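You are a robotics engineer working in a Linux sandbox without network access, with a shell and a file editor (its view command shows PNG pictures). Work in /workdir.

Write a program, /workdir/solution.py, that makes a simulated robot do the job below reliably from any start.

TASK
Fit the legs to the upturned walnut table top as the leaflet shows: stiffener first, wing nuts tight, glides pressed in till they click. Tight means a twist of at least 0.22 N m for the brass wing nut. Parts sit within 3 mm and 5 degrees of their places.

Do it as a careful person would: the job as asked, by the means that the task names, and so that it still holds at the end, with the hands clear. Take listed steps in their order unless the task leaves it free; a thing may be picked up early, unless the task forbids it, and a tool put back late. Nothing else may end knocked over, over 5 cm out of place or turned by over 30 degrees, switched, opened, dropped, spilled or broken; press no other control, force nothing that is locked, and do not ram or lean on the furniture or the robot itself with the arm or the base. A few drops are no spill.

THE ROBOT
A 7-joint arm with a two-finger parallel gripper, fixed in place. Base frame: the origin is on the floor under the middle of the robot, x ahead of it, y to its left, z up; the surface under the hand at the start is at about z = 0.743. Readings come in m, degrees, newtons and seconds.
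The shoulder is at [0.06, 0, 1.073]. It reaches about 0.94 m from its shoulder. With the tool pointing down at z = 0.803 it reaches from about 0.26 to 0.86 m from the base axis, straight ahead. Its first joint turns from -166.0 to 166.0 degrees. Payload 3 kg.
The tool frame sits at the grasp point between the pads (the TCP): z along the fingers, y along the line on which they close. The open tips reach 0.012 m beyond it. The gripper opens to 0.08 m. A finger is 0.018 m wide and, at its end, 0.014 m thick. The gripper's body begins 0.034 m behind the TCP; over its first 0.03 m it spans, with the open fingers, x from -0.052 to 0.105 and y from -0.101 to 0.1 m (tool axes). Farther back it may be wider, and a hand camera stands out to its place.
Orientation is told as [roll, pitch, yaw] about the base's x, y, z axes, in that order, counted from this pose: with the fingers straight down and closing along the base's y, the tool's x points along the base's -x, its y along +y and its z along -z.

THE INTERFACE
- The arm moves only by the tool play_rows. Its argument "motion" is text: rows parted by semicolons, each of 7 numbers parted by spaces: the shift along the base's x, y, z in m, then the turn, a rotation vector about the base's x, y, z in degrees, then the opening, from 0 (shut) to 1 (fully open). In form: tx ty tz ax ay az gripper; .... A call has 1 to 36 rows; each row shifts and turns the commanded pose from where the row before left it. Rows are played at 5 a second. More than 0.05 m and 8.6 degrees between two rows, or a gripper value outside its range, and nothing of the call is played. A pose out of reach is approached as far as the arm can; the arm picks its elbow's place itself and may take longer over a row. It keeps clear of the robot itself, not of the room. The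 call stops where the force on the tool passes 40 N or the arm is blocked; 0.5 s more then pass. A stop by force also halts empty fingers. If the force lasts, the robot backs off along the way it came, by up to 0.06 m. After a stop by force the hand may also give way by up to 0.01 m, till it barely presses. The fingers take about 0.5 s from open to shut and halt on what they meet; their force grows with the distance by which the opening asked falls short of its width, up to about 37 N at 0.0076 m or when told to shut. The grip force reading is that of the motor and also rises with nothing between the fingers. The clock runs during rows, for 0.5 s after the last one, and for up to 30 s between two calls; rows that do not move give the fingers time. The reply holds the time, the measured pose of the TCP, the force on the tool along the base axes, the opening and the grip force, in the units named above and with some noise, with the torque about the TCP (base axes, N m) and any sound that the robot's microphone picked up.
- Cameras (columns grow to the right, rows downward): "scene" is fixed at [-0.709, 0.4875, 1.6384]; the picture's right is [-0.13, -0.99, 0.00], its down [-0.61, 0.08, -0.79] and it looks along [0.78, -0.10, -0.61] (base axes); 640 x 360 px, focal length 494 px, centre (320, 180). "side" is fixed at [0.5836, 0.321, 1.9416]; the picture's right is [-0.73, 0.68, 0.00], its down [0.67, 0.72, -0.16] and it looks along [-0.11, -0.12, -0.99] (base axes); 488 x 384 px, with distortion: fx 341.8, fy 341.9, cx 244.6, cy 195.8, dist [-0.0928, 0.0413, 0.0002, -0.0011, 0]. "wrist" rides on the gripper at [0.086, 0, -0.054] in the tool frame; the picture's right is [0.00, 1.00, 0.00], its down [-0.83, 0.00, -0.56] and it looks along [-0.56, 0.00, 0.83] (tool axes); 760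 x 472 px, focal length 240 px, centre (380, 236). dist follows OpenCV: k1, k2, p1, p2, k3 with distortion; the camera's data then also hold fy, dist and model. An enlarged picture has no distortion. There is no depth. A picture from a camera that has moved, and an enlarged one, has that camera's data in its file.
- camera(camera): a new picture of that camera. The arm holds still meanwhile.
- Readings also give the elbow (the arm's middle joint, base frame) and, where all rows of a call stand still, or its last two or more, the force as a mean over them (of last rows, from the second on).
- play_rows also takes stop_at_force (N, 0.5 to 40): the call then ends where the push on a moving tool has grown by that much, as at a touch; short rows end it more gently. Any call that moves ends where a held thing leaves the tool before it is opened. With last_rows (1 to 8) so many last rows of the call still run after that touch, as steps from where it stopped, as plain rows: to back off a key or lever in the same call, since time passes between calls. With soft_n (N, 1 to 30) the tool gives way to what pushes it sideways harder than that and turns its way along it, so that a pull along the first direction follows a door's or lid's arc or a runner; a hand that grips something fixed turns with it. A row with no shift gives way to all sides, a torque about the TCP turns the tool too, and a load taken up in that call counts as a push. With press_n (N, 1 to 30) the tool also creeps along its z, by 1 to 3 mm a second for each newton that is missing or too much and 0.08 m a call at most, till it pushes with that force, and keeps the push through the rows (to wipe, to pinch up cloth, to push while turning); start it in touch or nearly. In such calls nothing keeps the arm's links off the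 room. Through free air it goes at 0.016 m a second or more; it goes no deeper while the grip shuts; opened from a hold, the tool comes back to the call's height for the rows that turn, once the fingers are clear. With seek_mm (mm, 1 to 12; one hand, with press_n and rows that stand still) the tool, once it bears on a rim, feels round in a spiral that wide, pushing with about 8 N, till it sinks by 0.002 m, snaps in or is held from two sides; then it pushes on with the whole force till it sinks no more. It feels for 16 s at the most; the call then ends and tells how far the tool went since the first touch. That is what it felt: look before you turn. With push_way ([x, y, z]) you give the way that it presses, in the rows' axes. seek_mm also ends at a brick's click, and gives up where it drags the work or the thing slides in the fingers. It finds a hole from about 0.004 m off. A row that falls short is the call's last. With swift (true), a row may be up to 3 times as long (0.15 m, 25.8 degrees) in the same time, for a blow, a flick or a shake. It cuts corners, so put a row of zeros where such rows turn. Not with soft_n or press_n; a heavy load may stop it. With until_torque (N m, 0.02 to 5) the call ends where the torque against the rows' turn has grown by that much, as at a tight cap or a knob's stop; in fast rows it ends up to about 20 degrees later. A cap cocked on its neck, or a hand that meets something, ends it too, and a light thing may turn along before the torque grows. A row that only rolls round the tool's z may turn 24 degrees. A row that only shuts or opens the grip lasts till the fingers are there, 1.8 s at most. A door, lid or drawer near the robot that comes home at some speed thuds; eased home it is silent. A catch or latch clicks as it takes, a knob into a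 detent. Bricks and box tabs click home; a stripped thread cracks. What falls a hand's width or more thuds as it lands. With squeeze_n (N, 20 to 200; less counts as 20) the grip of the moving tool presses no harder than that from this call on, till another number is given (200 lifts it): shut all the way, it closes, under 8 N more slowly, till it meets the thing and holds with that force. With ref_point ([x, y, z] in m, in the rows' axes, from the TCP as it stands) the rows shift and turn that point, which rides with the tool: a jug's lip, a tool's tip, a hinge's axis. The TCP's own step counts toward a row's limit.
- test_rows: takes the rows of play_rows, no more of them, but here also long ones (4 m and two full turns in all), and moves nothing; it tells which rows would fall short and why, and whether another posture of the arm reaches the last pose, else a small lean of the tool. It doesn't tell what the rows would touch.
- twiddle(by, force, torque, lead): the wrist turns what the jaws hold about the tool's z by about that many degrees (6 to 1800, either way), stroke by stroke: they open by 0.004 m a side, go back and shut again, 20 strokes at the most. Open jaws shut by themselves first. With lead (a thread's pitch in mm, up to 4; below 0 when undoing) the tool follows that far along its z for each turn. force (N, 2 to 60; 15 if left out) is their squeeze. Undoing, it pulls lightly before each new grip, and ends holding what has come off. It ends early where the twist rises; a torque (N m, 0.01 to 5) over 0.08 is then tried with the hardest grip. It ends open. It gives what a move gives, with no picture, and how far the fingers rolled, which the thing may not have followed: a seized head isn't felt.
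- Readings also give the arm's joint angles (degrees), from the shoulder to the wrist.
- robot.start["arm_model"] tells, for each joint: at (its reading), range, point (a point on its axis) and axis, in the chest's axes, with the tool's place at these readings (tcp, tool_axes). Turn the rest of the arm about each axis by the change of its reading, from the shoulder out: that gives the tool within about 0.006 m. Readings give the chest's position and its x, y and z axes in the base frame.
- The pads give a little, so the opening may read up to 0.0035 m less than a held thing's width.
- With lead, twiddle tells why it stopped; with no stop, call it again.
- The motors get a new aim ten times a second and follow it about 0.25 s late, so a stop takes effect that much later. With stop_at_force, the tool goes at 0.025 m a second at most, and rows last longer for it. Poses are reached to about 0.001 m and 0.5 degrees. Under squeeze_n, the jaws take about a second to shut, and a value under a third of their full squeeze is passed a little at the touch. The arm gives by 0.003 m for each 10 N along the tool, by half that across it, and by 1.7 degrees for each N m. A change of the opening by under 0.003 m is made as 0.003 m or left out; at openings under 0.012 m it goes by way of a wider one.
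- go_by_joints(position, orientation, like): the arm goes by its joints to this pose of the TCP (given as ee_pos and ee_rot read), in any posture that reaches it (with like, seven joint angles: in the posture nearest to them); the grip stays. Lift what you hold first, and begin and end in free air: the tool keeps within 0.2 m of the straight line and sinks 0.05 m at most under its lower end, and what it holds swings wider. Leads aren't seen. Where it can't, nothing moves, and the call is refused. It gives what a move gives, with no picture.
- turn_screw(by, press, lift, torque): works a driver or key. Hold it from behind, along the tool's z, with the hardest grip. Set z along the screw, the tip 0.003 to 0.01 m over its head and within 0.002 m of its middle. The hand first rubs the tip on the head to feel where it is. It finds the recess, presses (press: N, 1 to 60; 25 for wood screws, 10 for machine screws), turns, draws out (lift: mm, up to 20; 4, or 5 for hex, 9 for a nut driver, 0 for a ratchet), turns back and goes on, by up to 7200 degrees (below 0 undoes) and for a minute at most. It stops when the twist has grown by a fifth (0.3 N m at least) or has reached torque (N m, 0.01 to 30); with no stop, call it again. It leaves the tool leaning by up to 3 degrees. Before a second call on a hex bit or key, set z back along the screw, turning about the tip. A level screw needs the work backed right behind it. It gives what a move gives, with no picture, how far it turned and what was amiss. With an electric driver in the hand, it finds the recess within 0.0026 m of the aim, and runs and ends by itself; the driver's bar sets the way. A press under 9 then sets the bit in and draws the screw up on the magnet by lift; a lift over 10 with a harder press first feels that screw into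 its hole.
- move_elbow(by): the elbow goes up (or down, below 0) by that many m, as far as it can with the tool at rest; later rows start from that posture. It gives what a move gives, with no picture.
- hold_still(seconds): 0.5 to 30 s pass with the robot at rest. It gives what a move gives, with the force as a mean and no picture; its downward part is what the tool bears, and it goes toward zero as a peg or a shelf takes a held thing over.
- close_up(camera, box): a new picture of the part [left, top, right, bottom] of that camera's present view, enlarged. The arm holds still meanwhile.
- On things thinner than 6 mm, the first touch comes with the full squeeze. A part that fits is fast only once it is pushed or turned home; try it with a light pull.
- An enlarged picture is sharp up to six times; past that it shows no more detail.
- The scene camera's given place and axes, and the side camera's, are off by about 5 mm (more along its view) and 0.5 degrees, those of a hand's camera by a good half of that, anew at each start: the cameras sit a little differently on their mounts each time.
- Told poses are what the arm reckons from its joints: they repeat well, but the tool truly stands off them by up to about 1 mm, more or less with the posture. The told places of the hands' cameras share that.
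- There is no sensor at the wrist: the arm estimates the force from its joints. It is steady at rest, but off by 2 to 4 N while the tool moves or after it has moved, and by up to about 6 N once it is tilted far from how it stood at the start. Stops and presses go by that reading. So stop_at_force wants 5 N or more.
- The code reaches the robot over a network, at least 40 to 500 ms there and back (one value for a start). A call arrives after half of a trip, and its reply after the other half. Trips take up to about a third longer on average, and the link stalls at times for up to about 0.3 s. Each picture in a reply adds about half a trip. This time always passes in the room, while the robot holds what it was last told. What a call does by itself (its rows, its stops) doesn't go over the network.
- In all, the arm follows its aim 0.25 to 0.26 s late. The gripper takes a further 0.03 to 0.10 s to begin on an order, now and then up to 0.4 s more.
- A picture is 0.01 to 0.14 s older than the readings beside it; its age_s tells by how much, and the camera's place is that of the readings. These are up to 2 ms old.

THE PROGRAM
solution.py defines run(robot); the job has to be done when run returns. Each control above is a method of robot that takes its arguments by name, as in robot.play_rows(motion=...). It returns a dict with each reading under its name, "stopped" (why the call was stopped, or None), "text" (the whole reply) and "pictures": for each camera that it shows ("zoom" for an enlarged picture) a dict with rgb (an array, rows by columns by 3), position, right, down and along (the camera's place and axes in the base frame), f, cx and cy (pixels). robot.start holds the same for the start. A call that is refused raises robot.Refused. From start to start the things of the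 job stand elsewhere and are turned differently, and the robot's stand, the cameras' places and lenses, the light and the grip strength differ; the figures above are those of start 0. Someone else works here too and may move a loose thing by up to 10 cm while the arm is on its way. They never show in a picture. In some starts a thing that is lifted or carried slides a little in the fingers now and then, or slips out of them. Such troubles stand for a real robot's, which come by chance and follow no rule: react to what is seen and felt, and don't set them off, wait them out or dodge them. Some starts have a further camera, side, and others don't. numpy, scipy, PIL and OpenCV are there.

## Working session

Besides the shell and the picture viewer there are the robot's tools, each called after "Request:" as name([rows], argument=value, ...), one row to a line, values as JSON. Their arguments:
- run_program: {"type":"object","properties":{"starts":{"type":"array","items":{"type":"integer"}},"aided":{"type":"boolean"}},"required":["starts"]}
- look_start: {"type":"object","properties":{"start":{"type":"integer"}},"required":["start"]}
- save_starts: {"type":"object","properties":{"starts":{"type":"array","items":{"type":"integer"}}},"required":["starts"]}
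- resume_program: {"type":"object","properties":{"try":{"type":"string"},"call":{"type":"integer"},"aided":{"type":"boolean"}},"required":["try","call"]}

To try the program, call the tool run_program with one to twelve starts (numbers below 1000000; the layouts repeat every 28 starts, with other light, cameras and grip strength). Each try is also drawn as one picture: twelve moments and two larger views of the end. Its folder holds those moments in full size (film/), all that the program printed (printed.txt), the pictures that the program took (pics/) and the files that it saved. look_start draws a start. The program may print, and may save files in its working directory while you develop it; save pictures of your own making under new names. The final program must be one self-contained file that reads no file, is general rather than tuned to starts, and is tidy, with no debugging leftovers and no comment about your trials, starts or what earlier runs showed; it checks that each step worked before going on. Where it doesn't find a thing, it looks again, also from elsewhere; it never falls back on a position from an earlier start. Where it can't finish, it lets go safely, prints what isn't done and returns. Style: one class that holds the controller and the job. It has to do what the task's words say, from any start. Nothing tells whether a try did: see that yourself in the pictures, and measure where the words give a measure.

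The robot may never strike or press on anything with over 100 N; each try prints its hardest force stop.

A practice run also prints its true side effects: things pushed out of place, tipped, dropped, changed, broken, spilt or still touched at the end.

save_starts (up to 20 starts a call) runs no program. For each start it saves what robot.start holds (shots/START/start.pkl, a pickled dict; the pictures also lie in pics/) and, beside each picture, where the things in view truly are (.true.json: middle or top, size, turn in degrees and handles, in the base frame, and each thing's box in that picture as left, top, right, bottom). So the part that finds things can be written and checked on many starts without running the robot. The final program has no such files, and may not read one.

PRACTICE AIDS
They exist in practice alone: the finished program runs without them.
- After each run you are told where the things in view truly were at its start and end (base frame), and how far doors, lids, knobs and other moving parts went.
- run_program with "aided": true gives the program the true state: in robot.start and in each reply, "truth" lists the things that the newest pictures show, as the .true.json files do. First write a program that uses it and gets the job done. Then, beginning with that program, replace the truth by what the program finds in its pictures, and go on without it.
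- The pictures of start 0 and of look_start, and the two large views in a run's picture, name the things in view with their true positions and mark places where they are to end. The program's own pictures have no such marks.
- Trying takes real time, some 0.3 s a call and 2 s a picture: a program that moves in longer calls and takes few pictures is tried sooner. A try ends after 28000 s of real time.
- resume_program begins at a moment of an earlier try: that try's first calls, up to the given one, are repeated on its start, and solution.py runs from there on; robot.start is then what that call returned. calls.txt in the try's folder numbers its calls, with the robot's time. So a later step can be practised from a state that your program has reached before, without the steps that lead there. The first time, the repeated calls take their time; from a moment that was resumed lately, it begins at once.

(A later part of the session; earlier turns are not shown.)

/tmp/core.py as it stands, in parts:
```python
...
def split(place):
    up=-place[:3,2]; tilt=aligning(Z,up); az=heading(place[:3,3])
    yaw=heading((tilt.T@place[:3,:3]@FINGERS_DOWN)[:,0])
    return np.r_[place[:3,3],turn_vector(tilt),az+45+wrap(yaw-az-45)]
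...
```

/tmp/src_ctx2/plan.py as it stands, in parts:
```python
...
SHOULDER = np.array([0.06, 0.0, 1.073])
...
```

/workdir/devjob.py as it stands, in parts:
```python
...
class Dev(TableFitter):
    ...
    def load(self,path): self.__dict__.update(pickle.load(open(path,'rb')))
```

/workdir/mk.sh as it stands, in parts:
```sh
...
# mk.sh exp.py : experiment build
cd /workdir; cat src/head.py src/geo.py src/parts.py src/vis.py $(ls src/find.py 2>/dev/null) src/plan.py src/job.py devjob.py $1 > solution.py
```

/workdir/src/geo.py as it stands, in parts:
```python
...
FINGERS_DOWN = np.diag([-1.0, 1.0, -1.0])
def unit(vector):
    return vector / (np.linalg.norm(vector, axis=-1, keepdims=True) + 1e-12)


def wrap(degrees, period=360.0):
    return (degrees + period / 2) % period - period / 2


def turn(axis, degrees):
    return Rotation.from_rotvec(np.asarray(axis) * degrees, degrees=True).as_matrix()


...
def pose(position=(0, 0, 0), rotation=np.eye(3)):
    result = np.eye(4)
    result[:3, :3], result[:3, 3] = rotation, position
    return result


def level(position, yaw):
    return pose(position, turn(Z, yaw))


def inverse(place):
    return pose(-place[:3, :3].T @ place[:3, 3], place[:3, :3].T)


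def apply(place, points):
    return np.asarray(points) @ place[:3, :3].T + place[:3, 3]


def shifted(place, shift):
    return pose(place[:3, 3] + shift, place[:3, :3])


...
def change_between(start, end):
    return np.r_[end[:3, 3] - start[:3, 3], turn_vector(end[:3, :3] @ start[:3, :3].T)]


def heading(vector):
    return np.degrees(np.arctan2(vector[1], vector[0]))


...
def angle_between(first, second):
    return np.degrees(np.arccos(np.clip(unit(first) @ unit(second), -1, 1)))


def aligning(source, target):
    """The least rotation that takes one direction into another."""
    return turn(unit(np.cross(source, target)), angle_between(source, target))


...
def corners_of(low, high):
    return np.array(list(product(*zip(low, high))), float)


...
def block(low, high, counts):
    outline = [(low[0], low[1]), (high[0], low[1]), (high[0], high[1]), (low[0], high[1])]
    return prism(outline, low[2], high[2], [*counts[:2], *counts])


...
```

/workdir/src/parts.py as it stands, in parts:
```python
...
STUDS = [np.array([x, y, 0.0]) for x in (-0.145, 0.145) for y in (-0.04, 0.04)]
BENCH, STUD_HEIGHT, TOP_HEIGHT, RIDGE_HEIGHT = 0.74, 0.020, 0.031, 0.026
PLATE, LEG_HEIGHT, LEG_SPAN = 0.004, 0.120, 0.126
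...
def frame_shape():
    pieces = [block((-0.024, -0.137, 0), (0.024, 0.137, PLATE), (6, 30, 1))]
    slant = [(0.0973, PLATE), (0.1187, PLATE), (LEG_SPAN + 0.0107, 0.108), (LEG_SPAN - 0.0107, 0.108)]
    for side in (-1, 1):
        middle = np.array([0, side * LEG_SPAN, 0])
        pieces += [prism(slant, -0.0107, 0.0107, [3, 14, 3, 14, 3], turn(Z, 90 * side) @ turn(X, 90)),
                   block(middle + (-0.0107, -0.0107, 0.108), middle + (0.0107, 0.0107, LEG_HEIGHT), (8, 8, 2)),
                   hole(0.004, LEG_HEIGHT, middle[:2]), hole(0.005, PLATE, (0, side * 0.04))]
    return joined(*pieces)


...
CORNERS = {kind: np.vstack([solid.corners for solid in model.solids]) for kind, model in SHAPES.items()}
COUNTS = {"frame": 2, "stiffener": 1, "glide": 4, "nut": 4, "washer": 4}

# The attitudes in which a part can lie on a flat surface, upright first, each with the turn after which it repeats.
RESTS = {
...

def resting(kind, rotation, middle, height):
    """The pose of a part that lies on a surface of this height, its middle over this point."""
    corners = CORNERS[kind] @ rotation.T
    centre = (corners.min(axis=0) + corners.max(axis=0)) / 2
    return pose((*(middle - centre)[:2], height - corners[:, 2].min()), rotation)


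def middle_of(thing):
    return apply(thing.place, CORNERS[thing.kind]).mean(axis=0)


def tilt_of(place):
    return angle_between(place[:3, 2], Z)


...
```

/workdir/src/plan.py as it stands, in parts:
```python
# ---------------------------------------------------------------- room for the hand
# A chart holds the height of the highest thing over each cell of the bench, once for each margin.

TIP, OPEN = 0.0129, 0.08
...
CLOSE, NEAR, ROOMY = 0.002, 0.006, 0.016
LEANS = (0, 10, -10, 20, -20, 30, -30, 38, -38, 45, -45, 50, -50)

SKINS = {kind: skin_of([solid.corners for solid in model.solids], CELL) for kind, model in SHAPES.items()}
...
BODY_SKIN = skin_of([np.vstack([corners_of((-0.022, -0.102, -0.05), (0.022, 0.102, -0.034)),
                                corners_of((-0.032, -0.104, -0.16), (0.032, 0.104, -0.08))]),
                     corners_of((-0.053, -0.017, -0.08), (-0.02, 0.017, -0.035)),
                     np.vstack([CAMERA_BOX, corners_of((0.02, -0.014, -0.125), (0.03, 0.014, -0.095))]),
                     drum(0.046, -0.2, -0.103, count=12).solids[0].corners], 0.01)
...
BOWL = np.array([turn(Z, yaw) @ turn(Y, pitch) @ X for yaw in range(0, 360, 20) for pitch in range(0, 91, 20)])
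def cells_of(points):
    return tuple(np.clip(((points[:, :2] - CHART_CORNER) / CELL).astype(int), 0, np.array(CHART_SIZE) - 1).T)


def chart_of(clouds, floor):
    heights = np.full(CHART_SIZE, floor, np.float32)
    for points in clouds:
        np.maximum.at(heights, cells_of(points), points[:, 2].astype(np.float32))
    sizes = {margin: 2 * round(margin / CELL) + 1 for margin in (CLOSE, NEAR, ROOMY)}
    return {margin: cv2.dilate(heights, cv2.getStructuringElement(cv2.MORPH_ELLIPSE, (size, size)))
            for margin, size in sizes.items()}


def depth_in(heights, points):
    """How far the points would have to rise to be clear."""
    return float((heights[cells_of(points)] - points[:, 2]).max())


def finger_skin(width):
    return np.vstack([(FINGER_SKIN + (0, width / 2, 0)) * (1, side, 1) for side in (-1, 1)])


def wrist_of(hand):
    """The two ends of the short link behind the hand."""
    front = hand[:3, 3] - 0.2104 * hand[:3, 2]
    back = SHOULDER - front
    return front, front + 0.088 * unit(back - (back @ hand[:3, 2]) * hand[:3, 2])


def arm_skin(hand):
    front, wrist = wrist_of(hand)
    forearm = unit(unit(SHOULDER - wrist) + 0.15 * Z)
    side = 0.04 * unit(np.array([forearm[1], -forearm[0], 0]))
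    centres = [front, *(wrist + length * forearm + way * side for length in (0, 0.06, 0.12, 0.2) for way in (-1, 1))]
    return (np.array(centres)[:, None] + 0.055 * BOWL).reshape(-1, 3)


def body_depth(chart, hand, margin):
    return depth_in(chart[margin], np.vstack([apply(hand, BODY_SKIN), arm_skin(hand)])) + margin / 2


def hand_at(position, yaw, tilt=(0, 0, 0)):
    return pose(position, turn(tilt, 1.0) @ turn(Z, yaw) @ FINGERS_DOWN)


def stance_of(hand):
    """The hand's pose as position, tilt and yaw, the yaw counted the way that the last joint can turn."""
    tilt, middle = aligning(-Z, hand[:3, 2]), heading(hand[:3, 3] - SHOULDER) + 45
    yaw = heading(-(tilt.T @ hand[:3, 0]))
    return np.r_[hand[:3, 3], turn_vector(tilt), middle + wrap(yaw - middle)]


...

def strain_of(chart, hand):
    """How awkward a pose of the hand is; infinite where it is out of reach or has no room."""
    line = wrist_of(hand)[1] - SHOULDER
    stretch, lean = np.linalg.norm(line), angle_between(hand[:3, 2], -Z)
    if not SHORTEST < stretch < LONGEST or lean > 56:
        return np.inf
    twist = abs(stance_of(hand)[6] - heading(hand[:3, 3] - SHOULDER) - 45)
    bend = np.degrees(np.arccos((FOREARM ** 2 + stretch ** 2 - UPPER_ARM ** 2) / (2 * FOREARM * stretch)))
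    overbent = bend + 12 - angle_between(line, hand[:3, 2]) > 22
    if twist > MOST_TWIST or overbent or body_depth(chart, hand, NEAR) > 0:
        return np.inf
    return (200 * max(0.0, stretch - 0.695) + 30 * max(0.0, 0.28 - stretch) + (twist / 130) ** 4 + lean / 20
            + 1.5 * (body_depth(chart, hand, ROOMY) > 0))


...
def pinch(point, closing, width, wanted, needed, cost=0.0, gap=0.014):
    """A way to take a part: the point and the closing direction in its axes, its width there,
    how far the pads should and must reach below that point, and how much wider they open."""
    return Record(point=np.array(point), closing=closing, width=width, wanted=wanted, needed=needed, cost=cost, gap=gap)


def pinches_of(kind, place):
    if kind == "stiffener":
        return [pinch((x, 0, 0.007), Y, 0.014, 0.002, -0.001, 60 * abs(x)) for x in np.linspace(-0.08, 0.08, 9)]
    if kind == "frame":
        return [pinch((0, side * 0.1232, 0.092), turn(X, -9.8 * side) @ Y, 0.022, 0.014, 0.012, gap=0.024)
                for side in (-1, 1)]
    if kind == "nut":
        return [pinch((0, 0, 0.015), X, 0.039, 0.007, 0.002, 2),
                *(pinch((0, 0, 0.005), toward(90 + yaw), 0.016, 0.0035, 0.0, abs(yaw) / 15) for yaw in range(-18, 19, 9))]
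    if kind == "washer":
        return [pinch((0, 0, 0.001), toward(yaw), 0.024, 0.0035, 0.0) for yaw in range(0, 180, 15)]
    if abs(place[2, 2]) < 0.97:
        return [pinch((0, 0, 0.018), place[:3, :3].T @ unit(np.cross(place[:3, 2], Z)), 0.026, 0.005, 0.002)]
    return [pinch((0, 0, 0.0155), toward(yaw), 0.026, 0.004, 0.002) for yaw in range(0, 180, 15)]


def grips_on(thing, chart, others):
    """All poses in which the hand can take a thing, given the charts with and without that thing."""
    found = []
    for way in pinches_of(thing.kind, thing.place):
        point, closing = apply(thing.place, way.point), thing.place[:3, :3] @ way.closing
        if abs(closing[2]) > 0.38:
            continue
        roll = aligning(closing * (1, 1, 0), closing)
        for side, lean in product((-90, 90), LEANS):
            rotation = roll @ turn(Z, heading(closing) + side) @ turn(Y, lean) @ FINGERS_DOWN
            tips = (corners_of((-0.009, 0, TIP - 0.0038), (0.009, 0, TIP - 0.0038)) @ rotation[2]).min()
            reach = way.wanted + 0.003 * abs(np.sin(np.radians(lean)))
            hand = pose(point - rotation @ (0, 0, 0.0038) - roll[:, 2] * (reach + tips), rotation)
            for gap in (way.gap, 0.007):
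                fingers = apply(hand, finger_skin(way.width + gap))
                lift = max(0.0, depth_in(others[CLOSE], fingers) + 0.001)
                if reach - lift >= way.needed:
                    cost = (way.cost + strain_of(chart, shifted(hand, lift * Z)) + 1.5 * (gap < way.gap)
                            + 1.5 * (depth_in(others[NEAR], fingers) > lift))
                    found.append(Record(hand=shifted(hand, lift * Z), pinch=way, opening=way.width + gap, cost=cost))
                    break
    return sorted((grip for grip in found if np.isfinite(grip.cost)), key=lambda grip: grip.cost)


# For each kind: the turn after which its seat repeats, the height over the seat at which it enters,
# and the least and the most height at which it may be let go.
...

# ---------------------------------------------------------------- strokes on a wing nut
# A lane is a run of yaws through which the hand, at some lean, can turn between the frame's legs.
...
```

```bash
cd /workdir; mkdir -p /tmp/src_ctx3 && cp src/*.py /tmp/src_ctx3/ && python - <<'E'
import re
p=open('src/plan.py').read()
p=p.replace('''# A chart holds the height of the highest thing over each cell of the bench, once for each margin.
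''','''# A chart holds the height of the highest thing over each cell of the bench, once for each margin,
# and the poses of the hand that have not worked out.
''')
p=p.replace('''def chart_of(clouds, floor):''','''def chart_of(clouds, floor, shunned):''')
p=p.replace('''    return {margin: cv2.dilate(heights, cv2.getStructuringElement(cv2.MORPH_ELLIPSE, (size, size)))
            for margin, size in sizes.items()}


def depth_in(heights, points):
    """How far the points would have to rise to be clear."""
    return float((heights[cells_of(points)] - points[:, 2]).max())
''','''    return Record(heights={margin: cv2.dilate(heights, cv2.getStructuringElement(cv2.MORPH_ELLIPSE, (size, size)))
                           for margin, size in sizes.items()}, shunned=shunned)


def depth_in(chart, points, margin):
    """How far the points would have to rise to be clear."""
    return float((chart.heights[margin][cells_of(points)] - points[:, 2]).max())
''')
p=p.replace('''    return depth_in(chart[margin], np.vstack([apply(hand, BODY_SKIN), arm_skin(hand)])) + margin / 2''','''    return depth_in(chart, np.vstack([apply(hand, BODY_SKIN), arm_skin(hand)]), margin) + margin / 2''')
p=p.replace('''def strain_of(chart, hand):''','''def alike(first, second):
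    """Whether two poses of the hand differ by little more than their height."""
    change = change_between(first, second)
    return np.linalg.norm(change[:2]) < 0.015 and np.linalg.norm(change[3:]) < 13


def strain_of(chart, hand):''')
p=p.replace('''            + 1.5 * (body_depth(chart, hand, ROOMY) > 0))''','''            + 1.5 * (body_depth(chart, hand, ROOMY) > 0) + 4 * sum(alike(hand, other) for other in chart.shunned))''')
p=p.replace("depth_in(others[CLOSE], fingers)","depth_in(others, fingers, CLOSE)").replace("depth_in(others[NEAR], fingers)","depth_in(others, fingers, NEAR)")
a=p.index("# For each kind: the turn after which its seat repeats"); b=p.index("# ---------------------------------------------------------------- strokes")
p=p[:a]+'''# For each kind: the turn after which its seat repeats, the height over the seat at which it enters, the least
# and the most height at which it may be let go, and the height at which it then comes to rest.
ENTRIES = {
    "stiffener": Record(period=180, entry=0.014, least=0.003, most=0.009, rest=0.0),
    "frame": Record(period=180, entry=0.020, least=0.0003, most=0.002, rest=0.0),
    "washer": Record(period=15, entry=0.016, least=0.003, most=0.008, rest=0.0),
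    "nut": Record(period=15, entry=0.014, least=0.0078, most=0.009, rest=0.0079),
    "glide": Record(period=15, entry=0.010, least=0.002, most=0.006, rest=0.0015),
}


def drops_into(kind, seat):
    """The ways to let a held part go into its seat, as a function of how it is held."""
    way = ENTRIES[kind]
    drops = [Record(place=seat @ level((0, 0, 0), yaw), least=way.least, most=way.most, cost=0.0)
             for yaw in range(0, 360, way.period)]
    return lambda held: drops


def drops_onto(thing, top, others):
    """The ways to set a held part down on the top: upright, or on its side if it is upside down now."""
    upturned = tilt_of(thing.place) > 105
    spots = [np.array([x, y, 0.0]) for x in (0, -0.055, 0.055) for y in (-0.1, -0.05, 0.05, 0.1)]
    spots = [spot for spot in spots if depth_in(others, apply(top, spot + 0.001 * Z + BOWL * 0.025), ROOMY) < 0][:3]

    def drops(held):
        attitudes, closing = [(np.eye(3), 0.0)], heading(held[1, :3])
        if upturned and (thing.kind == "glide" or abs(wrap(closing, 180)) < 25):
            attitudes += [(turn(X, side) @ turn(Z, -closing), 3.0) for side in (-90, 90)]
        for spot, (rotation, cost), yaw in product(spots, attitudes, range(0, 360, 30)):
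            place = resting(thing.kind, turn(Z, yaw) @ rotation, spot, 0.0)
            skin = apply(place, SKINS[thing.kind][::7])
            if (np.abs(np.abs(skin[:, 1]) - 0.078) < 0.064).all() and depth_in(others, apply(top, skin), NEAR) < 0.001:
                yield Record(place=top @ place, least=0.0005, most=0.004, cost=cost)
    return drops


def best_drop(chart, held, width, drops):
    """The least awkward of the drops, with the height at which the fingers have room to let go; or None."""
    fingers, best = finger_skin(width + 0.004), None
    for drop in drops:
        hand = drop.place @ inverse(held)
        if hand[2, 2] > -0.55:
            continue
        height = max(drop.least, depth_in(chart, apply(hand, fingers), CLOSE) + 0.0017)
        if height <= drop.most:
            strain = drop.cost + strain_of(chart, shifted(hand, height * Z))
            if strain < (best.strain if best else np.inf):
                best = Record(**{**vars(drop), "height": height, "strain": strain})
    return best


def best_grip(thing, chart, others, drops, near, pull):
    """The least awkward grip with which a thing can be taken and brought to one of the drops; or None.
    Each degree by which it differs from the pose near counts against it with the weight pull."""
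    grips = grips_on(thing, chart, others)
    for grip in grips:
        grip.cost += pull * (angle_between(grip.hand[:3, 2], near[:3, 2]) + abs(stance_of(grip.hand) - stance_of(near))[6])
    best = None
    for grip in sorted(grips, key=lambda grip: grip.cost):
        if best and grip.cost > best.cost - 0.3:
            break
        held = inverse(grip.hand) @ thing.place
        drop = best_drop(others, held, grip.pinch.width, drops(held))
        if drop and grip.cost + drop.strain < (best.cost if best else np.inf):
            grip.cost += drop.strain
            best = grip
    return best


def best_press(chart, point):
    """The least awkward pose in which the shut fingers touch a point from above."""
    hands = []
    for yaw, lean in product(range(0, 360, 20), LEANS[:7]):
        rotation = turn(Z, yaw) @ turn(Y, lean) @ FINGERS_DOWN
        hands.append(pose(point - rotation @ (-0.007 * np.sign(lean), 0, TIP), rotation))
    return min(hands, key=lambda hand: strain_of(chart, hand))


'''+p[b:]
open('src/plan.py','w').write(p)

q=open('src/parts.py').read()
q=q.replace('''    pieces = [block((-0.024, -0.137, 0), (0.024, 0.137, PLATE), (6, 30, 1))]
''','''    pieces = [block((-0.024, -0.137, 0), (0.024, 0.137, PLATE), (6, 30, 1))]
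    pieces[0].solids[0].bears = True
''')
q=q.replace('''def resting(kind''','''def seats_in_order():
    """The seats as the leaflet orders them, each with its pose on the top or on the frame that fills its host."""
    def seat(kind, position, host=None):
        return Record(kind=kind, place=pose(position), host=host, part=None, done=False)

    frames = [seat("frame", (x, 0, 0)) for x in (-0.145, 0.145)]
    return [seat("stiffener", (0, 0, -0.014)), *frames,
            *(seat("washer", stud + PLATE * Z) for stud in STUDS),
            *(seat("nut", stud + (PLATE + 0.002) * Z) for stud in STUDS),
            *(seat("glide", (0, y, LEG_HEIGHT - 0.010), frame) for frame in frames for y in (LEG_SPAN, -LEG_SPAN))]


def resting(kind''')
open('src/parts.py','w').write(q)
E
cat > /tmp/plansim.py <<'E'
exec(open('/workdir/dev.py').read())
import sys,copy
L=pickle.load(open('/workdir/layouts.pkl','rb'))
def sim(th,verbose=True):
    top=th[0].place; bench=top[2,3]-TOP_HEIGHT
    wall=np.array([(x,y,0.6) for x in (-0.655,0.655) for y in np.arange(-0.2,0.5,0.002)])
    def chart(*wo): return chart_of([apply(t.place,SKINS[t.kind]) for t in th if not any(t is w for w in wo)]+[apply(top,wall)],bench,[])
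    seats=seats_in_order(); out=[]; near=hand_at((0.4,0,1),0)
    for seat in seats:
        sp=(seat.host.part.place if seat.host else top)@seat.place
        for k in range(5):
            t0=time.time()
            loose=sorted([t for t in th if t.kind==seat.kind and not any(s.part is t for s in seats)],key=lambda t:np.linalg.norm(t.place[:3,3]-sp[:3,3]))
            ch=chart(); g=None
            for t in loose:
                g=best_grip(t,ch,chart(t),drops_into(t.kind,sp),near,0.003)
                if g: break
            if g:
                t.place=sp; seat.part=t; out.append('%s%.0f/%.1f%s'%(seat.kind[0],angle_between(g.hand[:3,2],-Z),g.cost,'w'*(g.pinch.width>0.03))+('(%.0fs)'%(time.time()-t0) if time.time()-t0>3 else '')); break
            for t in loose:
                o=chart(t); dr=drops_onto(t,top,o); g=best_grip(t,ch,o,dr,near,0.003)
                if g: break
            if g:
                held=inverse(g.hand)@t.place; d=best_drop(o,held,g.pinch.width,dr(held)); out.append('STAGE-%s%.0f/%.1f->tilt%.0f'%(t.kind[0],angle_between(g.hand[:3,2],-Z),g.cost,tilt_of(d.place))+('(%.0fs)'%(time.time()-t0) if time.time()-t0>3 else '')); t.place=d.place
            else:
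                out.append('FAIL-%s%s'%(seat.kind,[(inverse(top)@t.place)[:2,3].round(2).tolist() for t in loose])); t=loose[0]; t.place=sp; seat.part=t; break
    return ' '.join(out)
if __name__=='__main__':
    for s in map(int,sys.argv[1:]):
        t=time.time(); print(s,sim(L[s]),'%.0fs'%(time.time()-t),flush=True)
E
(OMP_NUM_THREADS=1 python /tmp/plansim.py 0 1 2 3 4 5 6 > /tmp/o1.txt 2>&1 &  OMP_NUM_THREADS=1 python /tmp/plansim.py 7 8 9 10 11 12 13 > /tmp/o2.txt 2>&1; wait); cat /tmp/o1.txt /tmp/o2.txt
```

```text
0 FAIL-stiffener[[0.52, 0.16]] f31/5.1 f22/4.3 w10/1.3 w10/1.3 w10/1.3 w10/1.3 n0/0.6 n0/1.2 n0/0.6 n0/0.7 g0/0.2 g0/1.1 g0/0.3 FAIL-glide[[-0.49, 0.14]] 5s
1 FAIL-stiffener[[0.33, -0.0]] f22/4.2 f39/6.0 w10/1.3 w10/1.3 w10/1.3 w10/1.3 n0/1.1 n0/0.8 n0/0.7 n0/1.4 g10/2.7 g0/0.3 g0/0.6 FAIL-glide[[-0.48, 0.07]] 6s
2 FAIL-stiffener[[0.36, 0.08]] f22/4.0 f22/4.2 w10/1.1 w10/1.1 w10/1.2 w10/1.1 n0/0.9 n10/2.7 n0/0.7 n0/0.6 g0/0.1 g0/0.9 g0/0.2 g0/0.4 5s
3 FAIL-stiffener[[0.34, -0.01]] f14/3.3 f22/4.2 w10/1.3 w10/1.3 w10/1.3 w10/1.3 n10/1.9 n0/0.9 n0/0.9 n0/0.7 g0/0.2 g45/7.9 g10/1.2 g0/0.3 5s
4 FAIL-stiffener[[0.36, 0.07]] f39/5.9 f14/3.5 w10/1.3 w10/1.2 w10/1.3 w10/1.2 n0/1.0 n20/2.8 n0/0.7 n30/5.1w g38/8.7 g20/2.2 g0/0.3 g0/0.3 4s
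5 FAIL-stiffener[[0.34, -0.18]] f14/4.3 f14/3.4 w10/1.3 w10/1.3 w10/1.3 w10/1.2 n0/0.7 n0/0.6 n20/4.5w n0/0.9 g0/0.2 g0/0.3 g0/0.3 FAIL-glide[[-0.45, 0.18]] 5s
6 s30/5.0 f22/4.2 f31/5.4 w10/1.3 w10/1.3 w10/1.3 w10/1.3 n10/2.3 n0/0.7 n0/0.8 n0/0.9 g10/1.2 g0/0.3 g20/2.3 g10/1.3 5s
7 FAIL-stiffener[[0.32, 0.18]] f31/5.1 f22/4.3 w10/1.3 w10/1.3 w10/1.3 w10/1.3 n30/5.1 n0/0.8 n0/0.8 n0/0.6 g30/4.6 g0/0.3 g0/0.3 g0/0.3 6s
8 FAIL-stiffener[[0.48, 0.08]] f31/5.7 f31/5.3 w10/1.3 w10/1.3 w10/1.3 w10/1.2 n0/0.8 n0/0.8 n30/8.7w n0/0.7 g10/1.2 g0/0.3 g0/0.4 g10/1.3 6s
9 s30/9.4 f31/5.0 f22/4.7 w10/1.2 w10/1.1 w10/1.1 w10/1.1 n0/0.9 n0/0.6 n20/3.1 n0/0.7 g45/6.1 g0/0.1 g0/0.1 g0/0.2 5s
10 FAIL-stiffener[[0.33, -0.02]] f31/5.1 f31/5.4 w10/1.3 w10/1.3 w10/1.3 w10/1.3 n0/0.7 n0/0.9 n0/0.7 n0/1.0 g30/6.5 g0/0.3 g0/0.3 g20/2.4 5s
11 FAIL-stiffener[[0.35, 0.0]] f39/5.9 f22/4.3 w10/1.3 w10/1.3 w10/1.3 w10/2.3 n0/1.0 n10/1.1 n0/0.9 n0/0.8 g30/7.3 g0/0.3 g0/0.3 g10/1.3 5s
12 FAIL-stiffener[[0.4, 0.21]] f14/3.2 f39/5.9 w10/1.2 w10/1.2 w10/1.2 w10/1.1 n0/2.1 n0/0.8 n0/0.9 n0/0.8 g0/0.1 g0/0.2 g0/0.2 g30/3.4 5s
13 FAIL-stiffener[[0.35, 0.05]] f31/5.1 f14/3.6 w10/1.3 w10/1.3 w10/1.3 w10/1.3 n0/0.7 n10/3.1w n0/0.9 n0/0.9 g20/2.9 g0/0.3 g0/0.3 g0/0.6 6s
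```

```bash
cd /workdir; cat > /tmp/p1.py <<'E'
exec(open('/tmp/plansim.py').read().split("if __name__")[0])
th=L[2]; top=th[0].place; bench=top[2,3]-TOP_HEIGHT
def chart(*wo): return chart_of([apply(t.place,SKINS[t.kind]) for t in th if not any(t is w for w in wo)],bench,[])
for kind in ('stiffener','frame'):
    t=[t for t in th if t.kind==kind][0]
    ch,o=chart(),chart(t); G=grips_on(t,ch,o); print(kind,len(G))
    sp=top@[s for s in seats_in_order() if s.kind==kind][0].place
    for g in G[:8]:
        held=inverse(g.hand)@t.place
        hs=[d.place@inverse(held) for d in drops_into(kind,sp)(held)]
        print(g.pinch.point,'lean %.0f cost %.1f'%(angle_between(g.hand[:3,2],-Z),g.cost),'tcp z',g.hand[2,3]-bench,[('%.4f'%(depth_in(o,apply(h,finger_skin(g.pinch.width+0.004)),CLOSE)+0.0017),'%.1f'%strain_of(o,shifted(h,0.005*Z))) for h in hs])
t=[t for t in th if t.kind=='frame'][0]
for way in pinches_of('frame',t.place):
  point, closing = apply(t.place, way.point), t.place[:3, :3] @ way.closing
  roll = aligning(closing * (1, 1, 0), closing)
  for lean in (0,10,20):
    rotation = roll @ turn(Z, heading(closing) + 90) @ turn(Y, lean) @ FINGERS_DOWN
    tips = (corners_of((-0.009, 0, TIP - 0.0038), (0.009, 0, TIP - 0.0038)) @ rotation[2]).min()
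    reach = way.wanted + 0.003 * abs(np.sin(np.radians(lean)))
    hand = pose(point - rotation @ (0, 0, 0.0038) - roll[:, 2] * (reach + tips), rotation)
    print(lean,hand[2,3]-bench,body_depth(chart(),hand,NEAR),body_depth(chart(),hand,CLOSE))
E
python /tmp/p1.py
```

```text
stiffener 24
[-0.04   0.     0.007] lean 10 cost 2.9 tcp z 0.01874590907996798 [('0.0102', '1.8'), ('0.0102', '0.5')]
[-0.04   0.     0.007] lean 20 cost 3.4 tcp z 0.01917415566820113 [('0.0107', '2.3'), ('0.0107', '1.0')]
[-0.06   0.     0.007] lean 0 cost 3.6 tcp z 0.01790000000010894 [('0.0097', '1.4'), ('0.0097', '0.0')]
[-0.02   0.     0.007] lean 20 cost 3.7 tcp z 0.01917415566820113 [('0.0107', '2.2'), ('0.0107', '1.0')]
[-0.04   0.     0.007] lean 0 cost 3.9 tcp z 0.01790000000010894 [('0.0097', '1.3'), ('0.0097', '0.0')]
[-0.06   0.     0.007] lean 10 cost 4.1 tcp z 0.01874590907996798 [('0.0102', '1.9'), ('0.0102', '0.5')]
[-0.06   0.     0.007] lean 20 cost 4.6 tcp z 0.01917415566820113 [('0.0107', '2.4'), ('0.0107', '1.0')]
[0.06  0.    0.007] lean 20 cost 4.6 tcp z 0.01917415566820113 [('0.0107', '1.8'), ('0.0107', '1.0')]
frame 11
[0.    0.123 0.092] lean 22 cost 2.6 tcp z 0.09200439345504818 [('-0.0716', '1.1'), ('-0.0716', 'inf')]
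[0.    0.123 0.092] lean 31 cost 3.1 tcp z 0.09199119573856429 [('-0.0712', '1.6'), ('-0.0712', 'inf')]
[ 0.    -0.123  0.092] lean 39 cost 3.5 tcp z 0.09167857467656748 [('-0.0708', '2.0'), ('-0.0708', '3.8')]
[0.    0.123 0.092] lean 39 cost 3.5 tcp z 0.09167857467656748 [('-0.0708', '2.0'), ('-0.0708', 'inf')]
[0.    0.123 0.092] lean 39 cost 3.5 tcp z 0.09167857467656748 [('-0.0708', '2.0'), ('-0.0708', 'inf')]
[ 0.    -0.123  0.092] lean 46 cost 3.8 tcp z 0.09118956035560555 [('-0.0705', '2.3'), ('-0.0706', '4.1')]
[0.    0.123 0.092] lean 46 cost 3.8 tcp z 0.09118956035560555 [('-0.0706', '2.3'), ('-0.0705', 'inf')]
[0.    0.123 0.092] lean 46 cost 3.8 tcp z 0.09118956035560555 [('-0.0706', '2.3'), ('-0.0705', 'inf')]
0 0.09078520084563657 0.0011911524569142547 -0.002304838515439945
10 0.09159828199365483 0.0001816626448779531 -0.0019042256798961219
20 0.09200439345504818 0.0020371654614043085 -0.0013078949857259223
0 0.09078520084563657 0.0011911524569142547 -0.0032496749190320537
10 0.09159828199365483 0.0017833832807053725 -0.0035576893861823953
20 0.09200439345504818 -0.00016658331849972712 -0.004213728859615907
```

```bash
cd /workdir; sed -i 's/"stiffener": Record(period=180, entry=0.014, least=0.003, most=0.009/"stiffener": Record(period=180, entry=0.014, least=0.004, most=0.0115/; s/pinch((0, side \* 0.1232, 0.092)/pinch((0, side * 0.1237, 0.095)/' src/plan.py
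cat > /tmp/p1.py <<'E'
exec(open('/tmp/plansim.py').read().split("if __name__")[0])
for s in (0,1,5):
  th=L[s]; top=th[0].place; bench=top[2,3]-TOP_HEIGHT
  th=[t for t in th if t.kind!='frame']
  def chart(*wo): return chart_of([apply(t.place,SKINS[t.kind]) for t in th if not any(t is w for w in wo)],bench,[])
  t=[t for t in th if t.kind=='glide' and tilt_of(t.place)>10][0]
  ch,o=chart(),chart(t); G=grips_on(t,ch,o); print(s,tilt_of(t.place),len(G))
  dr=drops_onto(t,top,o)
  for g in G[:6]+G[-6:]:
        held=inverse(g.hand)@t.place
        hs=[d.place@inverse(held) for d in dr(held)]
        print('lean %.0f cost %.1f'%(angle_between(g.hand[:3,2],-Z),g.cost),'tcp z',g.hand[2,3]-bench,len(hs),[('%.4f'%(depth_in(o,apply(h,finger_skin(g.pinch.width+0.004)),CLOSE)+0.0017),'%.1f'%strain_of(o,shifted(h,0.002*Z))) for h in hs if h[2,2]<-0.55][:6])
E
python /tmp/p1.py
```

```text
0 89.99999999999999 11
lean 0 cost 0.0 tcp z 0.02090000000000003 0 []
lean 10 cost 0.5 tcp z 0.02174590907985907 0 []
lean 10 cost 0.5 tcp z 0.02174590907985907 0 []
lean 0 cost 1.5 tcp z 0.02090000000000003 0 []
lean 10 cost 2.0 tcp z 0.02174590907985907 0 []
lean 10 cost 2.0 tcp z 0.02174590907985907 0 []
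lean 10 cost 2.0 tcp z 0.02174590907985907 0 []
lean 20 cost 2.4 tcp z 0.02217415566809222 0 []
lean 20 cost 2.5 tcp z 0.02217415566809222 0 []
lean 20 cost 2.5 tcp z 0.02217415566809222 0 []
lean 20 cost 3.9 tcp z 0.02217415566809222 0 []
lean 30 cost 4.5 tcp z 0.022171727708819255 0 []
1 179.99988540334746 18
lean 30 cost 2.1 tcp z 0.01667174708222574 0 []
lean 38 cost 2.5 tcp z 0.016706311372864047 0 []
lean 20 cost 2.6 tcp z 0.016200235473662672 0 []
lean 20 cost 3.0 tcp z 0.016200235471475644 0 []
lean 20 cost 3.2 tcp z 0.016200235473662672 0 []
lean 20 cost 3.2 tcp z 0.016200235475700486 0 []
lean 20 cost 4.2 tcp z 0.016200235473662672 0 []
lean 45 cost 4.3 tcp z 0.01648565788139178 0 []
lean 38 cost 4.4 tcp z 0.016706311375051075 0 []
lean 38 cost 4.6 tcp z 0.01670631137708889 0 []
lean 20 cost 5.7 tcp z 0.016200235478793235 0 []
lean 30 cost 5.7 tcp z 0.016671747086450583 0 []
5 179.99988540334746 82
lean 10 cost 0.5 tcp z 0.015266851442792828 0 []
lean 10 cost 0.5 tcp z 0.015266851440605689 0 []
lean 10 cost 0.5 tcp z 0.015266851444830642 0 []
lean 10 cost 0.5 tcp z 0.015266851442792606 0 []
lean 10 cost 0.5 tcp z 0.015266851446580687 0 []
lean 10 cost 0.5 tcp z 0.015266851447922392 0 []
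lean 10 cost 4.8 tcp z 0.015266851444830754 0 []
lean 30 cost 5.2 tcp z 0.016671725540790217 0 []
lean 38 cost 5.4 tcp z 0.016706289829390375 0 []
lean 45 cost 5.8 tcp z 0.01648563633791822 0 []
lean 30 cost 6.6 tcp z 0.016671725540790217 0 []
lean 45 cost 7.3 tcp z 0.01648563634170641 0 []
```

```bash
cd /workdir; python - <<'E'
p=open('src/plan.py').read()
a=p.index("def drops_onto("); b=p.index("def best_drop(")
p=p[:a]+'''def drops_onto(thing, top, others):
    """The ways to set a held part down on the top: upright, else on its side if it is upside down now,
    else as it lies now."""
    tilt, lying = tilt_of(thing.place), top[:3, :3].T @ thing.place[:3, :3]
    spots = [np.array([x, y, 0.0]) for x in (0, -0.06, 0.06) for y in (-0.105, 0.105, -0.05, 0.05)]
    spots = [spot for spot in spots if depth_in(others, apply(top, spot + BOWL * (0.025, 0.025, 0)), ROOMY) < 0][:3]

    def drops(held):
        attitudes, closing = [(np.eye(3), 0.0)] + [(lying, 12.0)] * int(tilt > 20), heading(held[1, :3])
        if tilt > 105 and (thing.kind == "glide" or abs(wrap(closing, 180)) < 25):
            attitudes += [(turn(X, side) @ turn(Z, -closing), 3.0) for side in (-90, 90)]
        for rotation, cost in attitudes:
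            if (rotation @ held[2, :3])[2] > -0.55:
                continue
            for spot, yaw in product(spots, range(0, 360, 30)):
                place = resting(thing.kind, turn(Z, yaw) @ rotation, spot, 0.0)
                skin = apply(place, SKINS[thing.kind][::7])
                if np.abs(np.abs(skin[:, 1]) - 0.078).max() < 0.064 and depth_in(others, apply(top, skin), NEAR) < 0.001:
                    yield Record(place=top @ place, least=0.0005, most=0.004, cost=cost)
    return drops


'''+p[b:]
open('src/plan.py','w').write(p)
E
(OMP_NUM_THREADS=1 python /tmp/plansim.py 0 1 2 3 4 5 6 > /tmp/o1.txt 2>&1 &  OMP_NUM_THREADS=1 python /tmp/plansim.py 7 8 9 10 11 12 13 > /tmp/o2.txt 2>&1; wait); cat /tmp/o1.txt /tmp/o2.txt
```

```text
0 s20/4.6 f10/2.9 f10/3.0 w10/1.3 w10/1.3 w10/1.3 w10/1.3 n0/0.6 n0/1.2 n0/0.6 n0/0.7 g0/0.2 g0/1.1 g0/0.3 STAGE-g0/12.3->tilt90 STAGE-g0/12.3->tilt90 STAGE-g0/12.3->tilt90 STAGE-g0/12.3->tilt90 STAGE-g0/12.3->tilt90 6s
1 s0/0.2 f10/2.9 f10/3.0 w10/1.3 w10/1.3 w10/1.3 w10/1.3 n0/1.1 n0/0.8 n0/0.7 n0/1.4 g10/2.7 g0/0.3 g0/0.6 STAGE-g30/16.1->tilt180 STAGE-g0/12.2->tilt180(5s) STAGE-g0/12.2->tilt180(4s) STAGE-g0/12.2->tilt180(4s) STAGE-g0/12.2->tilt180(5s) 24s
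2 s10/3.5 f10/2.8 f10/2.9 w10/1.1 w10/1.1 w10/1.2 w10/1.1 n0/0.9 n10/2.7 n0/0.7 n0/0.6 g0/0.1 g0/0.9 g0/0.2 g0/0.4 6s
3 s0/0.2 f10/2.9 f10/2.9 w10/1.3 w10/1.3 w10/1.3 w10/1.3 n10/1.9 n0/0.9 n0/0.9 n0/0.7 g0/0.2 g45/7.9 g10/1.2 g0/0.3 6s
4 s0/1.4 f10/2.9 f10/3.1 w10/1.3 w10/1.2 w10/1.3 w10/1.2 n0/1.0 n20/2.8 n0/0.7 n30/5.1w g38/8.7 g20/2.2 g0/0.3 g0/0.3 4s
5 s10/1.4 f10/2.9 f10/2.9 w10/1.3 w10/1.3 w10/1.3 w10/1.2 n0/0.7 n0/0.6 n20/4.5w n0/0.9 g0/0.2 g0/0.3 g0/0.3 STAGE-g10/13.3->tilt180(3s) STAGE-g0/12.1->tilt180(5s) STAGE-g0/12.1->tilt180(5s) STAGE-g0/12.1->tilt180(5s) STAGE-g0/12.1->tilt180(5s) 29s
6 s0/0.4 f10/2.9 f10/3.0 w10/1.3 w10/1.3 w10/1.3 w10/1.3 n10/2.3 n0/0.7 n0/0.8 n0/0.9 g10/1.2 g0/0.3 g20/2.3 g10/1.3 6s
7 s0/2.9 f10/2.9 f10/3.0 w10/1.3 w10/1.3 w10/1.3 w10/1.3 n30/5.1 n0/0.8 n0/0.8 n0/0.6 g30/4.6 g0/0.3 g0/0.3 g0/0.3 6s
8 s20/2.2 f10/2.9 f10/3.0 w10/1.3 w10/1.3 w10/1.3 w10/1.2 n0/0.8 n0/0.8 n30/8.7w n0/0.7 g10/1.2 g0/0.3 g0/0.4 g10/1.3 6s
9 s10/2.2 f10/2.8 f10/2.9 w10/1.2 w10/1.1 w10/1.1 w10/1.1 n0/0.9 n0/0.6 n20/3.1 n0/0.7 g45/6.1 g0/0.1 g0/0.1 g0/0.2 5s
10 s20/3.4 f10/2.9 f10/3.0 w10/1.3 w10/1.3 w10/1.3 w10/1.3 n0/0.7 n0/0.9 n0/0.7 n0/1.0 g30/6.5 g0/0.3 g0/0.3 g20/2.4 5s
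11 s10/1.2 f10/2.9 f10/3.0 w10/1.3 w10/1.3 w10/1.3 w10/2.3 n0/1.0 n10/1.1 n0/0.9 n0/0.8 g30/7.3 g0/0.3 g0/0.3 g10/1.3 5s
12 s0/0.0 f10/2.8 f10/2.9 w10/1.2 w10/1.2 w10/1.2 w10/1.1 n0/2.1 n0/0.8 n0/0.9 n0/0.8 g0/0.1 g0/0.2 g0/0.2 g30/3.4 6s
13 s20/3.4 f10/2.9 f10/3.2 w10/1.3 w10/1.3 w10/1.3 w10/1.3 n0/0.7 n10/3.1w n0/0.9 n0/0.9 g20/2.9 g0/0.3 g0/0.3 g0/0.6 6s
```

```bash
cd /workdir; cat > /tmp/p1.py <<'E'
exec(open('/tmp/plansim.py').read().split("if __name__")[0])
ch=chart_of([],0.74,[])
for az in (0,90,180):
 for lean in (-70,-60,-56,-50,-45,-38,-30,30,38,45,50,56,60):
  R=turn(Z,az)@turn(Y,lean)@FINGERS_DOWN
  h=pose((0.55,0,0.74+0.0155)-R@(0,0,0.0038),R)
  line = wrist_of(h)[1] - SHOULDER; st=np.linalg.norm(line)
  bend = np.degrees(np.arccos((FOREARM ** 2 + st ** 2 - UPPER_ARM ** 2) / (2 * FOREARM * st))) if st<0.719 else 0
  print(az,lean,'z',h[:3,2].round(2),'cam low' if h[2,0]<0 else 'box low','body %.3f arm %.3f'%(depth_in(ch,apply(h,BODY_SKIN),NEAR),depth_in(ch,arm_skin(h),NEAR)),'fing %.3f'%depth_in(ch,apply(h,finger_skin(.04)),NEAR),'st %.2f ob %.0f'%(st,bend+12-angle_between(line,h[:3,2])),'%.1f'%strain_of(ch,h))
E
python /tmp/p1.py
```

```text
0 -70 z [ 0.94  0.   -0.34] cam low body 0.065 arm -0.035 fing -0.004 st 0.36 ob 56 inf
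0 -60 z [ 0.87  0.   -0.5 ] cam low body 0.046 arm -0.068 fing -0.003 st 0.37 ob 53 inf
0 -56 z [ 0.83  0.   -0.56] cam low body 0.038 arm -0.008 fing -0.003 st 0.38 ob 50 inf
0 -50 z [ 0.77  0.   -0.64] cam low body 0.028 arm -0.032 fing -0.003 st 0.37 ob 60 inf
0 -45 z [ 0.71  0.   -0.71] cam low body 0.019 arm -0.051 fing -0.003 st 0.36 ob 58 inf
0 -38 z [ 0.62  0.   -0.79] cam low body 0.007 arm -0.076 fing -0.003 st 0.35 ob 47 inf
0 -30 z [ 0.5   0.   -0.87] cam low body -0.008 arm -0.103 fing -0.003 st 0.35 ob 33 inf
0 30 z [-0.5   0.   -0.87] box low body -0.023 arm -0.147 fing -0.003 st 0.53 ob -60 1.5
0 38 z [-0.62  0.   -0.79] box low body -0.013 arm -0.130 fing -0.003 st 0.56 ob -72 1.9
0 45 z [-0.71  0.   -0.71] box low body -0.005 arm -0.113 fing -0.003 st 0.59 ob -81 3.8
0 50 z [-0.77  0.   -0.64] box low body 0.000 arm -0.099 fing -0.003 st 0.61 ob -88 inf
0 56 z [-0.83  0.   -0.56] box low body 0.007 arm -0.081 fing -0.003 st 0.63 ob -97 inf
0 60 z [-0.87  0.   -0.5 ] box low body 0.011 arm -0.068 fing -0.003 st 0.65 ob -102 inf
90 -70 z [ 0.    0.94 -0.34] cam low body 0.065 arm -0.035 fing -0.004 st 0.50 ob -49 inf
90 -60 z [ 0.    0.87 -0.5 ] cam low body 0.046 arm -0.068 fing -0.003 st 0.48 ob -42 inf
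90 -56 z [ 0.    0.83 -0.56] cam low body 0.038 arm -0.081 fing -0.003 st 0.47 ob -39 inf
90 -50 z [ 0.    0.77 -0.64] cam low body 0.028 arm -0.099 fing -0.003 st 0.46 ob -35 inf
90 -45 z [ 0.    0.71 -0.71] cam low body 0.019 arm -0.113 fing -0.003 st 0.45 ob -32 inf
90 -38 z [ 0.    0.62 -0.79] cam low body 0.007 arm -0.130 fing -0.003 st 0.44 ob -28 inf
90 -30 z [ 0.    0.5  -0.87] cam low body -0.008 arm -0.147 fing -0.003 st 0.43 ob -24 3.0
90 30 z [-0.   -0.5  -0.87] box low body -0.023 arm -0.147 fing -0.003 st 0.43 ob -24 1.5
90 38 z [-0.   -0.62 -0.79] box low body -0.013 arm -0.130 fing -0.003 st 0.44 ob -28 1.9
90 45 z [-0.   -0.71 -0.71] box low body -0.005 arm -0.113 fing -0.003 st 0.45 ob -32 3.8
90 50 z [-0.   -0.77 -0.64] box low body 0.000 arm -0.099 fing -0.003 st 0.46 ob -35 inf
90 56 z [-0.   -0.83 -0.56] box low body 0.007 arm -0.081 fing -0.003 st 0.47 ob -39 inf
90 60 z [-0.   -0.87 -0.5 ] box low body 0.011 arm -0.068 fing -0.003 st 0.48 ob -42 inf
180 -70 z [-0.94  0.   -0.34] cam low body 0.065 arm -0.035 fing -0.004 st 0.68 ob -117 inf
180 -60 z [-0.87  0.   -0.5 ] cam low body 0.046 arm -0.068 fing -0.003 st 0.65 ob -102 inf
180 -56 z [-0.83  0.   -0.56] cam low body 0.038 arm -0.081 fing -0.003 st 0.63 ob -97 inf
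180 -50 z [-0.77  0.   -0.64] cam low body 0.028 arm -0.099 fing -0.003 st 0.61 ob -88 inf
180 -45 z [-0.71  0.   -0.71] cam low body 0.019 arm -0.113 fing -0.003 st 0.59 ob -81 inf
180 -38 z [-0.62  0.   -0.79] cam low body 0.007 arm -0.130 fing -0.003 st 0.56 ob -72 inf
180 -30 z [-0.5   0.   -0.87] cam low body -0.008 arm -0.147 fing -0.003 st 0.53 ob -60 4.2
180 30 z [ 0.5  -0.   -0.87] box low body -0.023 arm -0.103 fing -0.003 st 0.35 ob 33 inf
180 38 z [ 0.62 -0.   -0.79] box low body -0.013 arm -0.076 fing -0.003 st 0.35 ob 47 inf
180 45 z [ 0.71 -0.   -0.71] box low body -0.005 arm -0.051 fing -0.003 st 0.36 ob 58 inf
180 50 z [ 0.77 -0.   -0.64] box low body 0.000 arm -0.032 fing -0.003 st 0.37 ob 60 inf
180 56 z [ 0.83 -0.   -0.56] box low body 0.007 arm -0.008 fing -0.003 st 0.38 ob 50 inf
180 60 z [ 0.87 -0.   -0.5 ] box low body 0.011 arm -0.068 fing -0.003 st 0.37 ob 53 inf
```

```bash
cd /workdir; python - <<'E'
p=open('src/plan.py').read()
a=p.index("def drops_onto("); b=p.index("def best_drop(")
p=p[:a]+'''def drops_onto(thing, top, others):
    """The ways to set a held part down on the top: as nearly upright as may be, or else as it lies now."""
    tilt, lying = tilt_of(thing.place), top[:3, :3].T @ thing.place[:3, :3]
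    spots = [np.array([x, y, 0.0]) for y in (0.06, -0.06, 0.11, -0.11) for x in (0, -0.06, 0.06)]
    spots = [spot for spot in spots if depth_in(others, apply(top, spot + BOWL * (0.03, 0.03, 0)), ROOMY) < 0]
    spots = spots[::2] if thing.kind in SMALL else spots

    def drops(held):
        attitudes, closing = [(np.eye(3), 0.0)], heading(held[1, :3])
        if thing.kind == "glide" or abs(wrap(closing, 180)) < 25:
            attitudes += [(turn(X, side * less) @ turn(Z, -closing), less / 12)
                          for less in RIGHTING.get(thing.kind, ()) if less < tilt - 25 for side in (-1, 1)]
        if tilt > 20 and thing.place[2, 3] < top[2, 3] - 0.005:
            attitudes.append((lying, 16.0))
        for rotation, cost in attitudes:
            if (rotation @ held[2, :3])[2] > -0.55:
                continue
            for spot, yaw in product(spots, range(0, 360, 30)):
                place = resting(thing.kind, turn(Z, yaw) @ rotation, spot, 0.0)
                skin = apply(place, SKINS[thing.kind][::7])
                if np.abs(np.abs(skin[:, 1]) - 0.078).max() < 0.064 and depth_in(others, apply(top, skin), NEAR) < 0.001:
                    yield Record(place=top @ place, least=0.0005, most=0.004, cost=cost)
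    return drops


'''+p[b:]
p=p.replace('''

def drops_into(''','''
# The tilts through which a part that lies wrong can be righted step by step.
RIGHTING = {"nut": (20, 90, 105), "glide": (48, 90, 98, 104)}


def drops_into(''')
p=p.replace("LEANS = (0, 10, -10, 20, -20, 30, -30, 38, -38, 45, -45, 50, -50)","LEANS = (0, 10, -10, 20, -20, 30, -30, 38, -38, 45, -45, 49, -49)")
open('src/plan.py','w').write(p)
q=open('src/parts.py').read()
q=q.replace('''"washer": 4}
''','''"washer": 4}
SMALL = ("washer", "nut", "glide")
''')
open('src/parts.py','w').write(q)
E
(OMP_NUM_THREADS=1 python /tmp/plansim.py 0 1  > /tmp/o1.txt 2>&1 &  OMP_NUM_THREADS=1 python /tmp/plansim.py 5 > /tmp/o2.txt 2>&1; wait); cat /tmp/o1.txt /tmp/o2.txt
```

```text
0 s20/4.6 f10/2.9 f10/3.0 w10/1.3 w10/1.3 w10/1.3 w10/1.3 n0/0.6 n0/1.2 n0/0.6 n0/0.7 g0/0.2 g0/1.1 g0/0.3 STAGE-g0/6.4->tilt48 FAIL-glide[[0.05, 0.07]] 7s
1 s0/0.2 f10/2.9 f10/3.0 w10/1.3 w10/1.3 w10/1.3 w10/1.3 n0/1.1 n0/0.8 n0/0.7 n0/1.4 g10/2.7 g0/0.3 g0/0.6 STAGE-g38/14.5->tilt104(3s) STAGE-g20/7.0->tilt48 FAIL-glide[[0.05, 0.07]] 10s
5 s10/1.4 f10/2.9 f10/2.9 w10/1.3 w10/1.3 w10/1.3 w10/1.2 n0/0.7 n0/0.6 n20/4.5w n0/0.9 g0/0.2 g0/0.3 g0/0.3 STAGE-g30/14.4->tilt104(8s) FAIL-glide[[0.05, 0.12]] 13s
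```

```bash
cd /workdir; cat > /tmp/p1.py <<'E'
exec(open('/tmp/plansim.py').read().split("if __name__")[0])
th=L[0]; top=th[0].place; bench=top[2,3]-TOP_HEIGHT
th=[th[0]]+[Record(kind='frame',place=top@pose((x,0,0))) for x in (-.145,.145)]
def chart(*wo): return chart_of([apply(t.place,SKINS[t.kind]) for t in th if not any(t is w for w in wo)],bench,[])
t=Record(kind='glide',place=top@resting('glide',turn(Z,30)@turn(X,48),np.array([0.05,0.06,0]),0)); th.append(t)
ch,o=chart(),chart(t); G=grips_on(t,ch,o); print(len(G))
dr=drops_into('glide',top@pose((.145,.126,.11)))
for g in G:
        held=inverse(g.hand)@t.place
        hs=[d.place@inverse(held) for d in dr(held)]
        print('lean %.0f cost %.1f'%(angle_between(g.hand[:3,2],-Z),g.cost),'tcp z %.4f'%(g.hand[2,3]-top[2,3]),'lean2 %.0f'%angle_between(hs[0][:3,2],-Z),[('%.4f'%(depth_in(o,apply(h,finger_skin(g.pinch.width+0.004)),CLOSE)+0.0017),'%.1f'%strain_of(o,shifted(h,0.002*Z))) for h in hs[::3] if h[2,2]<-0.55])
E
python /tmp/p1.py
```

```text
0
```

```bash
cd /workdir; cat >> /tmp/p1.py <<'E'
for way in pinches_of('glide',t.place):
  point, closing = apply(t.place, way.point), t.place[:3, :3] @ way.closing
  print(point-top[:3,3],closing)
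  roll = aligning(closing * (1, 1, 0), closing); print(roll)
E
python /tmp/p1.py
```

```text
0
[0.077 0.005 0.014] [-0.966  0.259 -0.   ]
[[ 1.  0. -0.]
 [ 0.  1.  0.]
 [ 0. -0.  1.]]
```

```bash
cd /workdir; python - <<'E'
p=open('src/plan.py').read()
p=p.replace('''    spots = [np.array([x, y, 0.0]) for y in (0.06, -0.06, 0.11, -0.11) for x in (0, -0.06, 0.06)]
    spots = [spot for spot in spots if depth_in(others, apply(top, spot + BOWL * (0.03, 0.03, 0)), ROOMY) < 0]
    spots = spots[::2] if thing.kind in SMALL else spots
''','''    spots = [np.array([x, y, 0.0]) for x in (0, -0.065, 0.065) for y in (0.04, -0.04, 0.105, -0.105)]
    spots = [spot for spot in spots if depth_in(others, apply(top, spot + BOWL * (0.025, 0.025, 0)), ROOMY) < 0][:4]
''')
p=p.replace("least=0.0005, most=0.004, cost=cost)","least=0.0005, most=0.004, cost=cost + 10 * abs(spot).sum())")
open('src/plan.py','w').write(p)
s=open('/tmp/plansim.py').read()
s=s.replace("t.place=d.place\n","t.place=d.place\n                if tilt_of(t.place)>92 and tilt_of(t.place)<110: t.place=resting(t.kind,turn(unit(np.cross(t.place[:3,2],Z)),tilt_of(t.place)-90)@t.place[:3,:3],middle_of(t),top[2,3])\n")
open('/tmp/plansim.py','w').write(s)
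E
(OMP_NUM_THREADS=1 python /tmp/plansim.py 0 1  > /tmp/o1.txt 2>&1 &  OMP_NUM_THREADS=1 python /tmp/plansim.py 5 > /tmp/o2.txt 2>&1; wait); cat /tmp/o1.txt /tmp/o2.txt
```

```text
0 s20/4.6 f10/2.9 f10/3.0 w10/1.3 w10/1.3 w10/1.3 w10/1.3 n0/0.6 n0/1.2 n0/0.6 n0/0.7 g0/0.2 g0/1.1 g0/0.3 STAGE-g0/7.4->tilt48 g0/2.6 6s
1 s0/0.2 f10/2.9 f10/3.0 w10/1.3 w10/1.3 w10/1.3 w10/1.3 n0/1.1 n0/0.8 n0/0.7 n0/1.4 g10/2.7 g0/0.3 g0/0.6 STAGE-g30/16.6->tilt104 STAGE-g20/6.8->tilt48 g0/2.7 9s
5 s10/1.4 f10/2.9 f10/2.9 w10/1.3 w10/1.3 w10/1.3 w10/1.2 n0/0.7 n0/0.6 n20/4.5w n0/0.9 g0/0.2 g0/0.3 g0/0.3 STAGE-g38/15.7->tilt104(6s) STAGE-g0/6.6->tilt48 g0/2.5 11s
```

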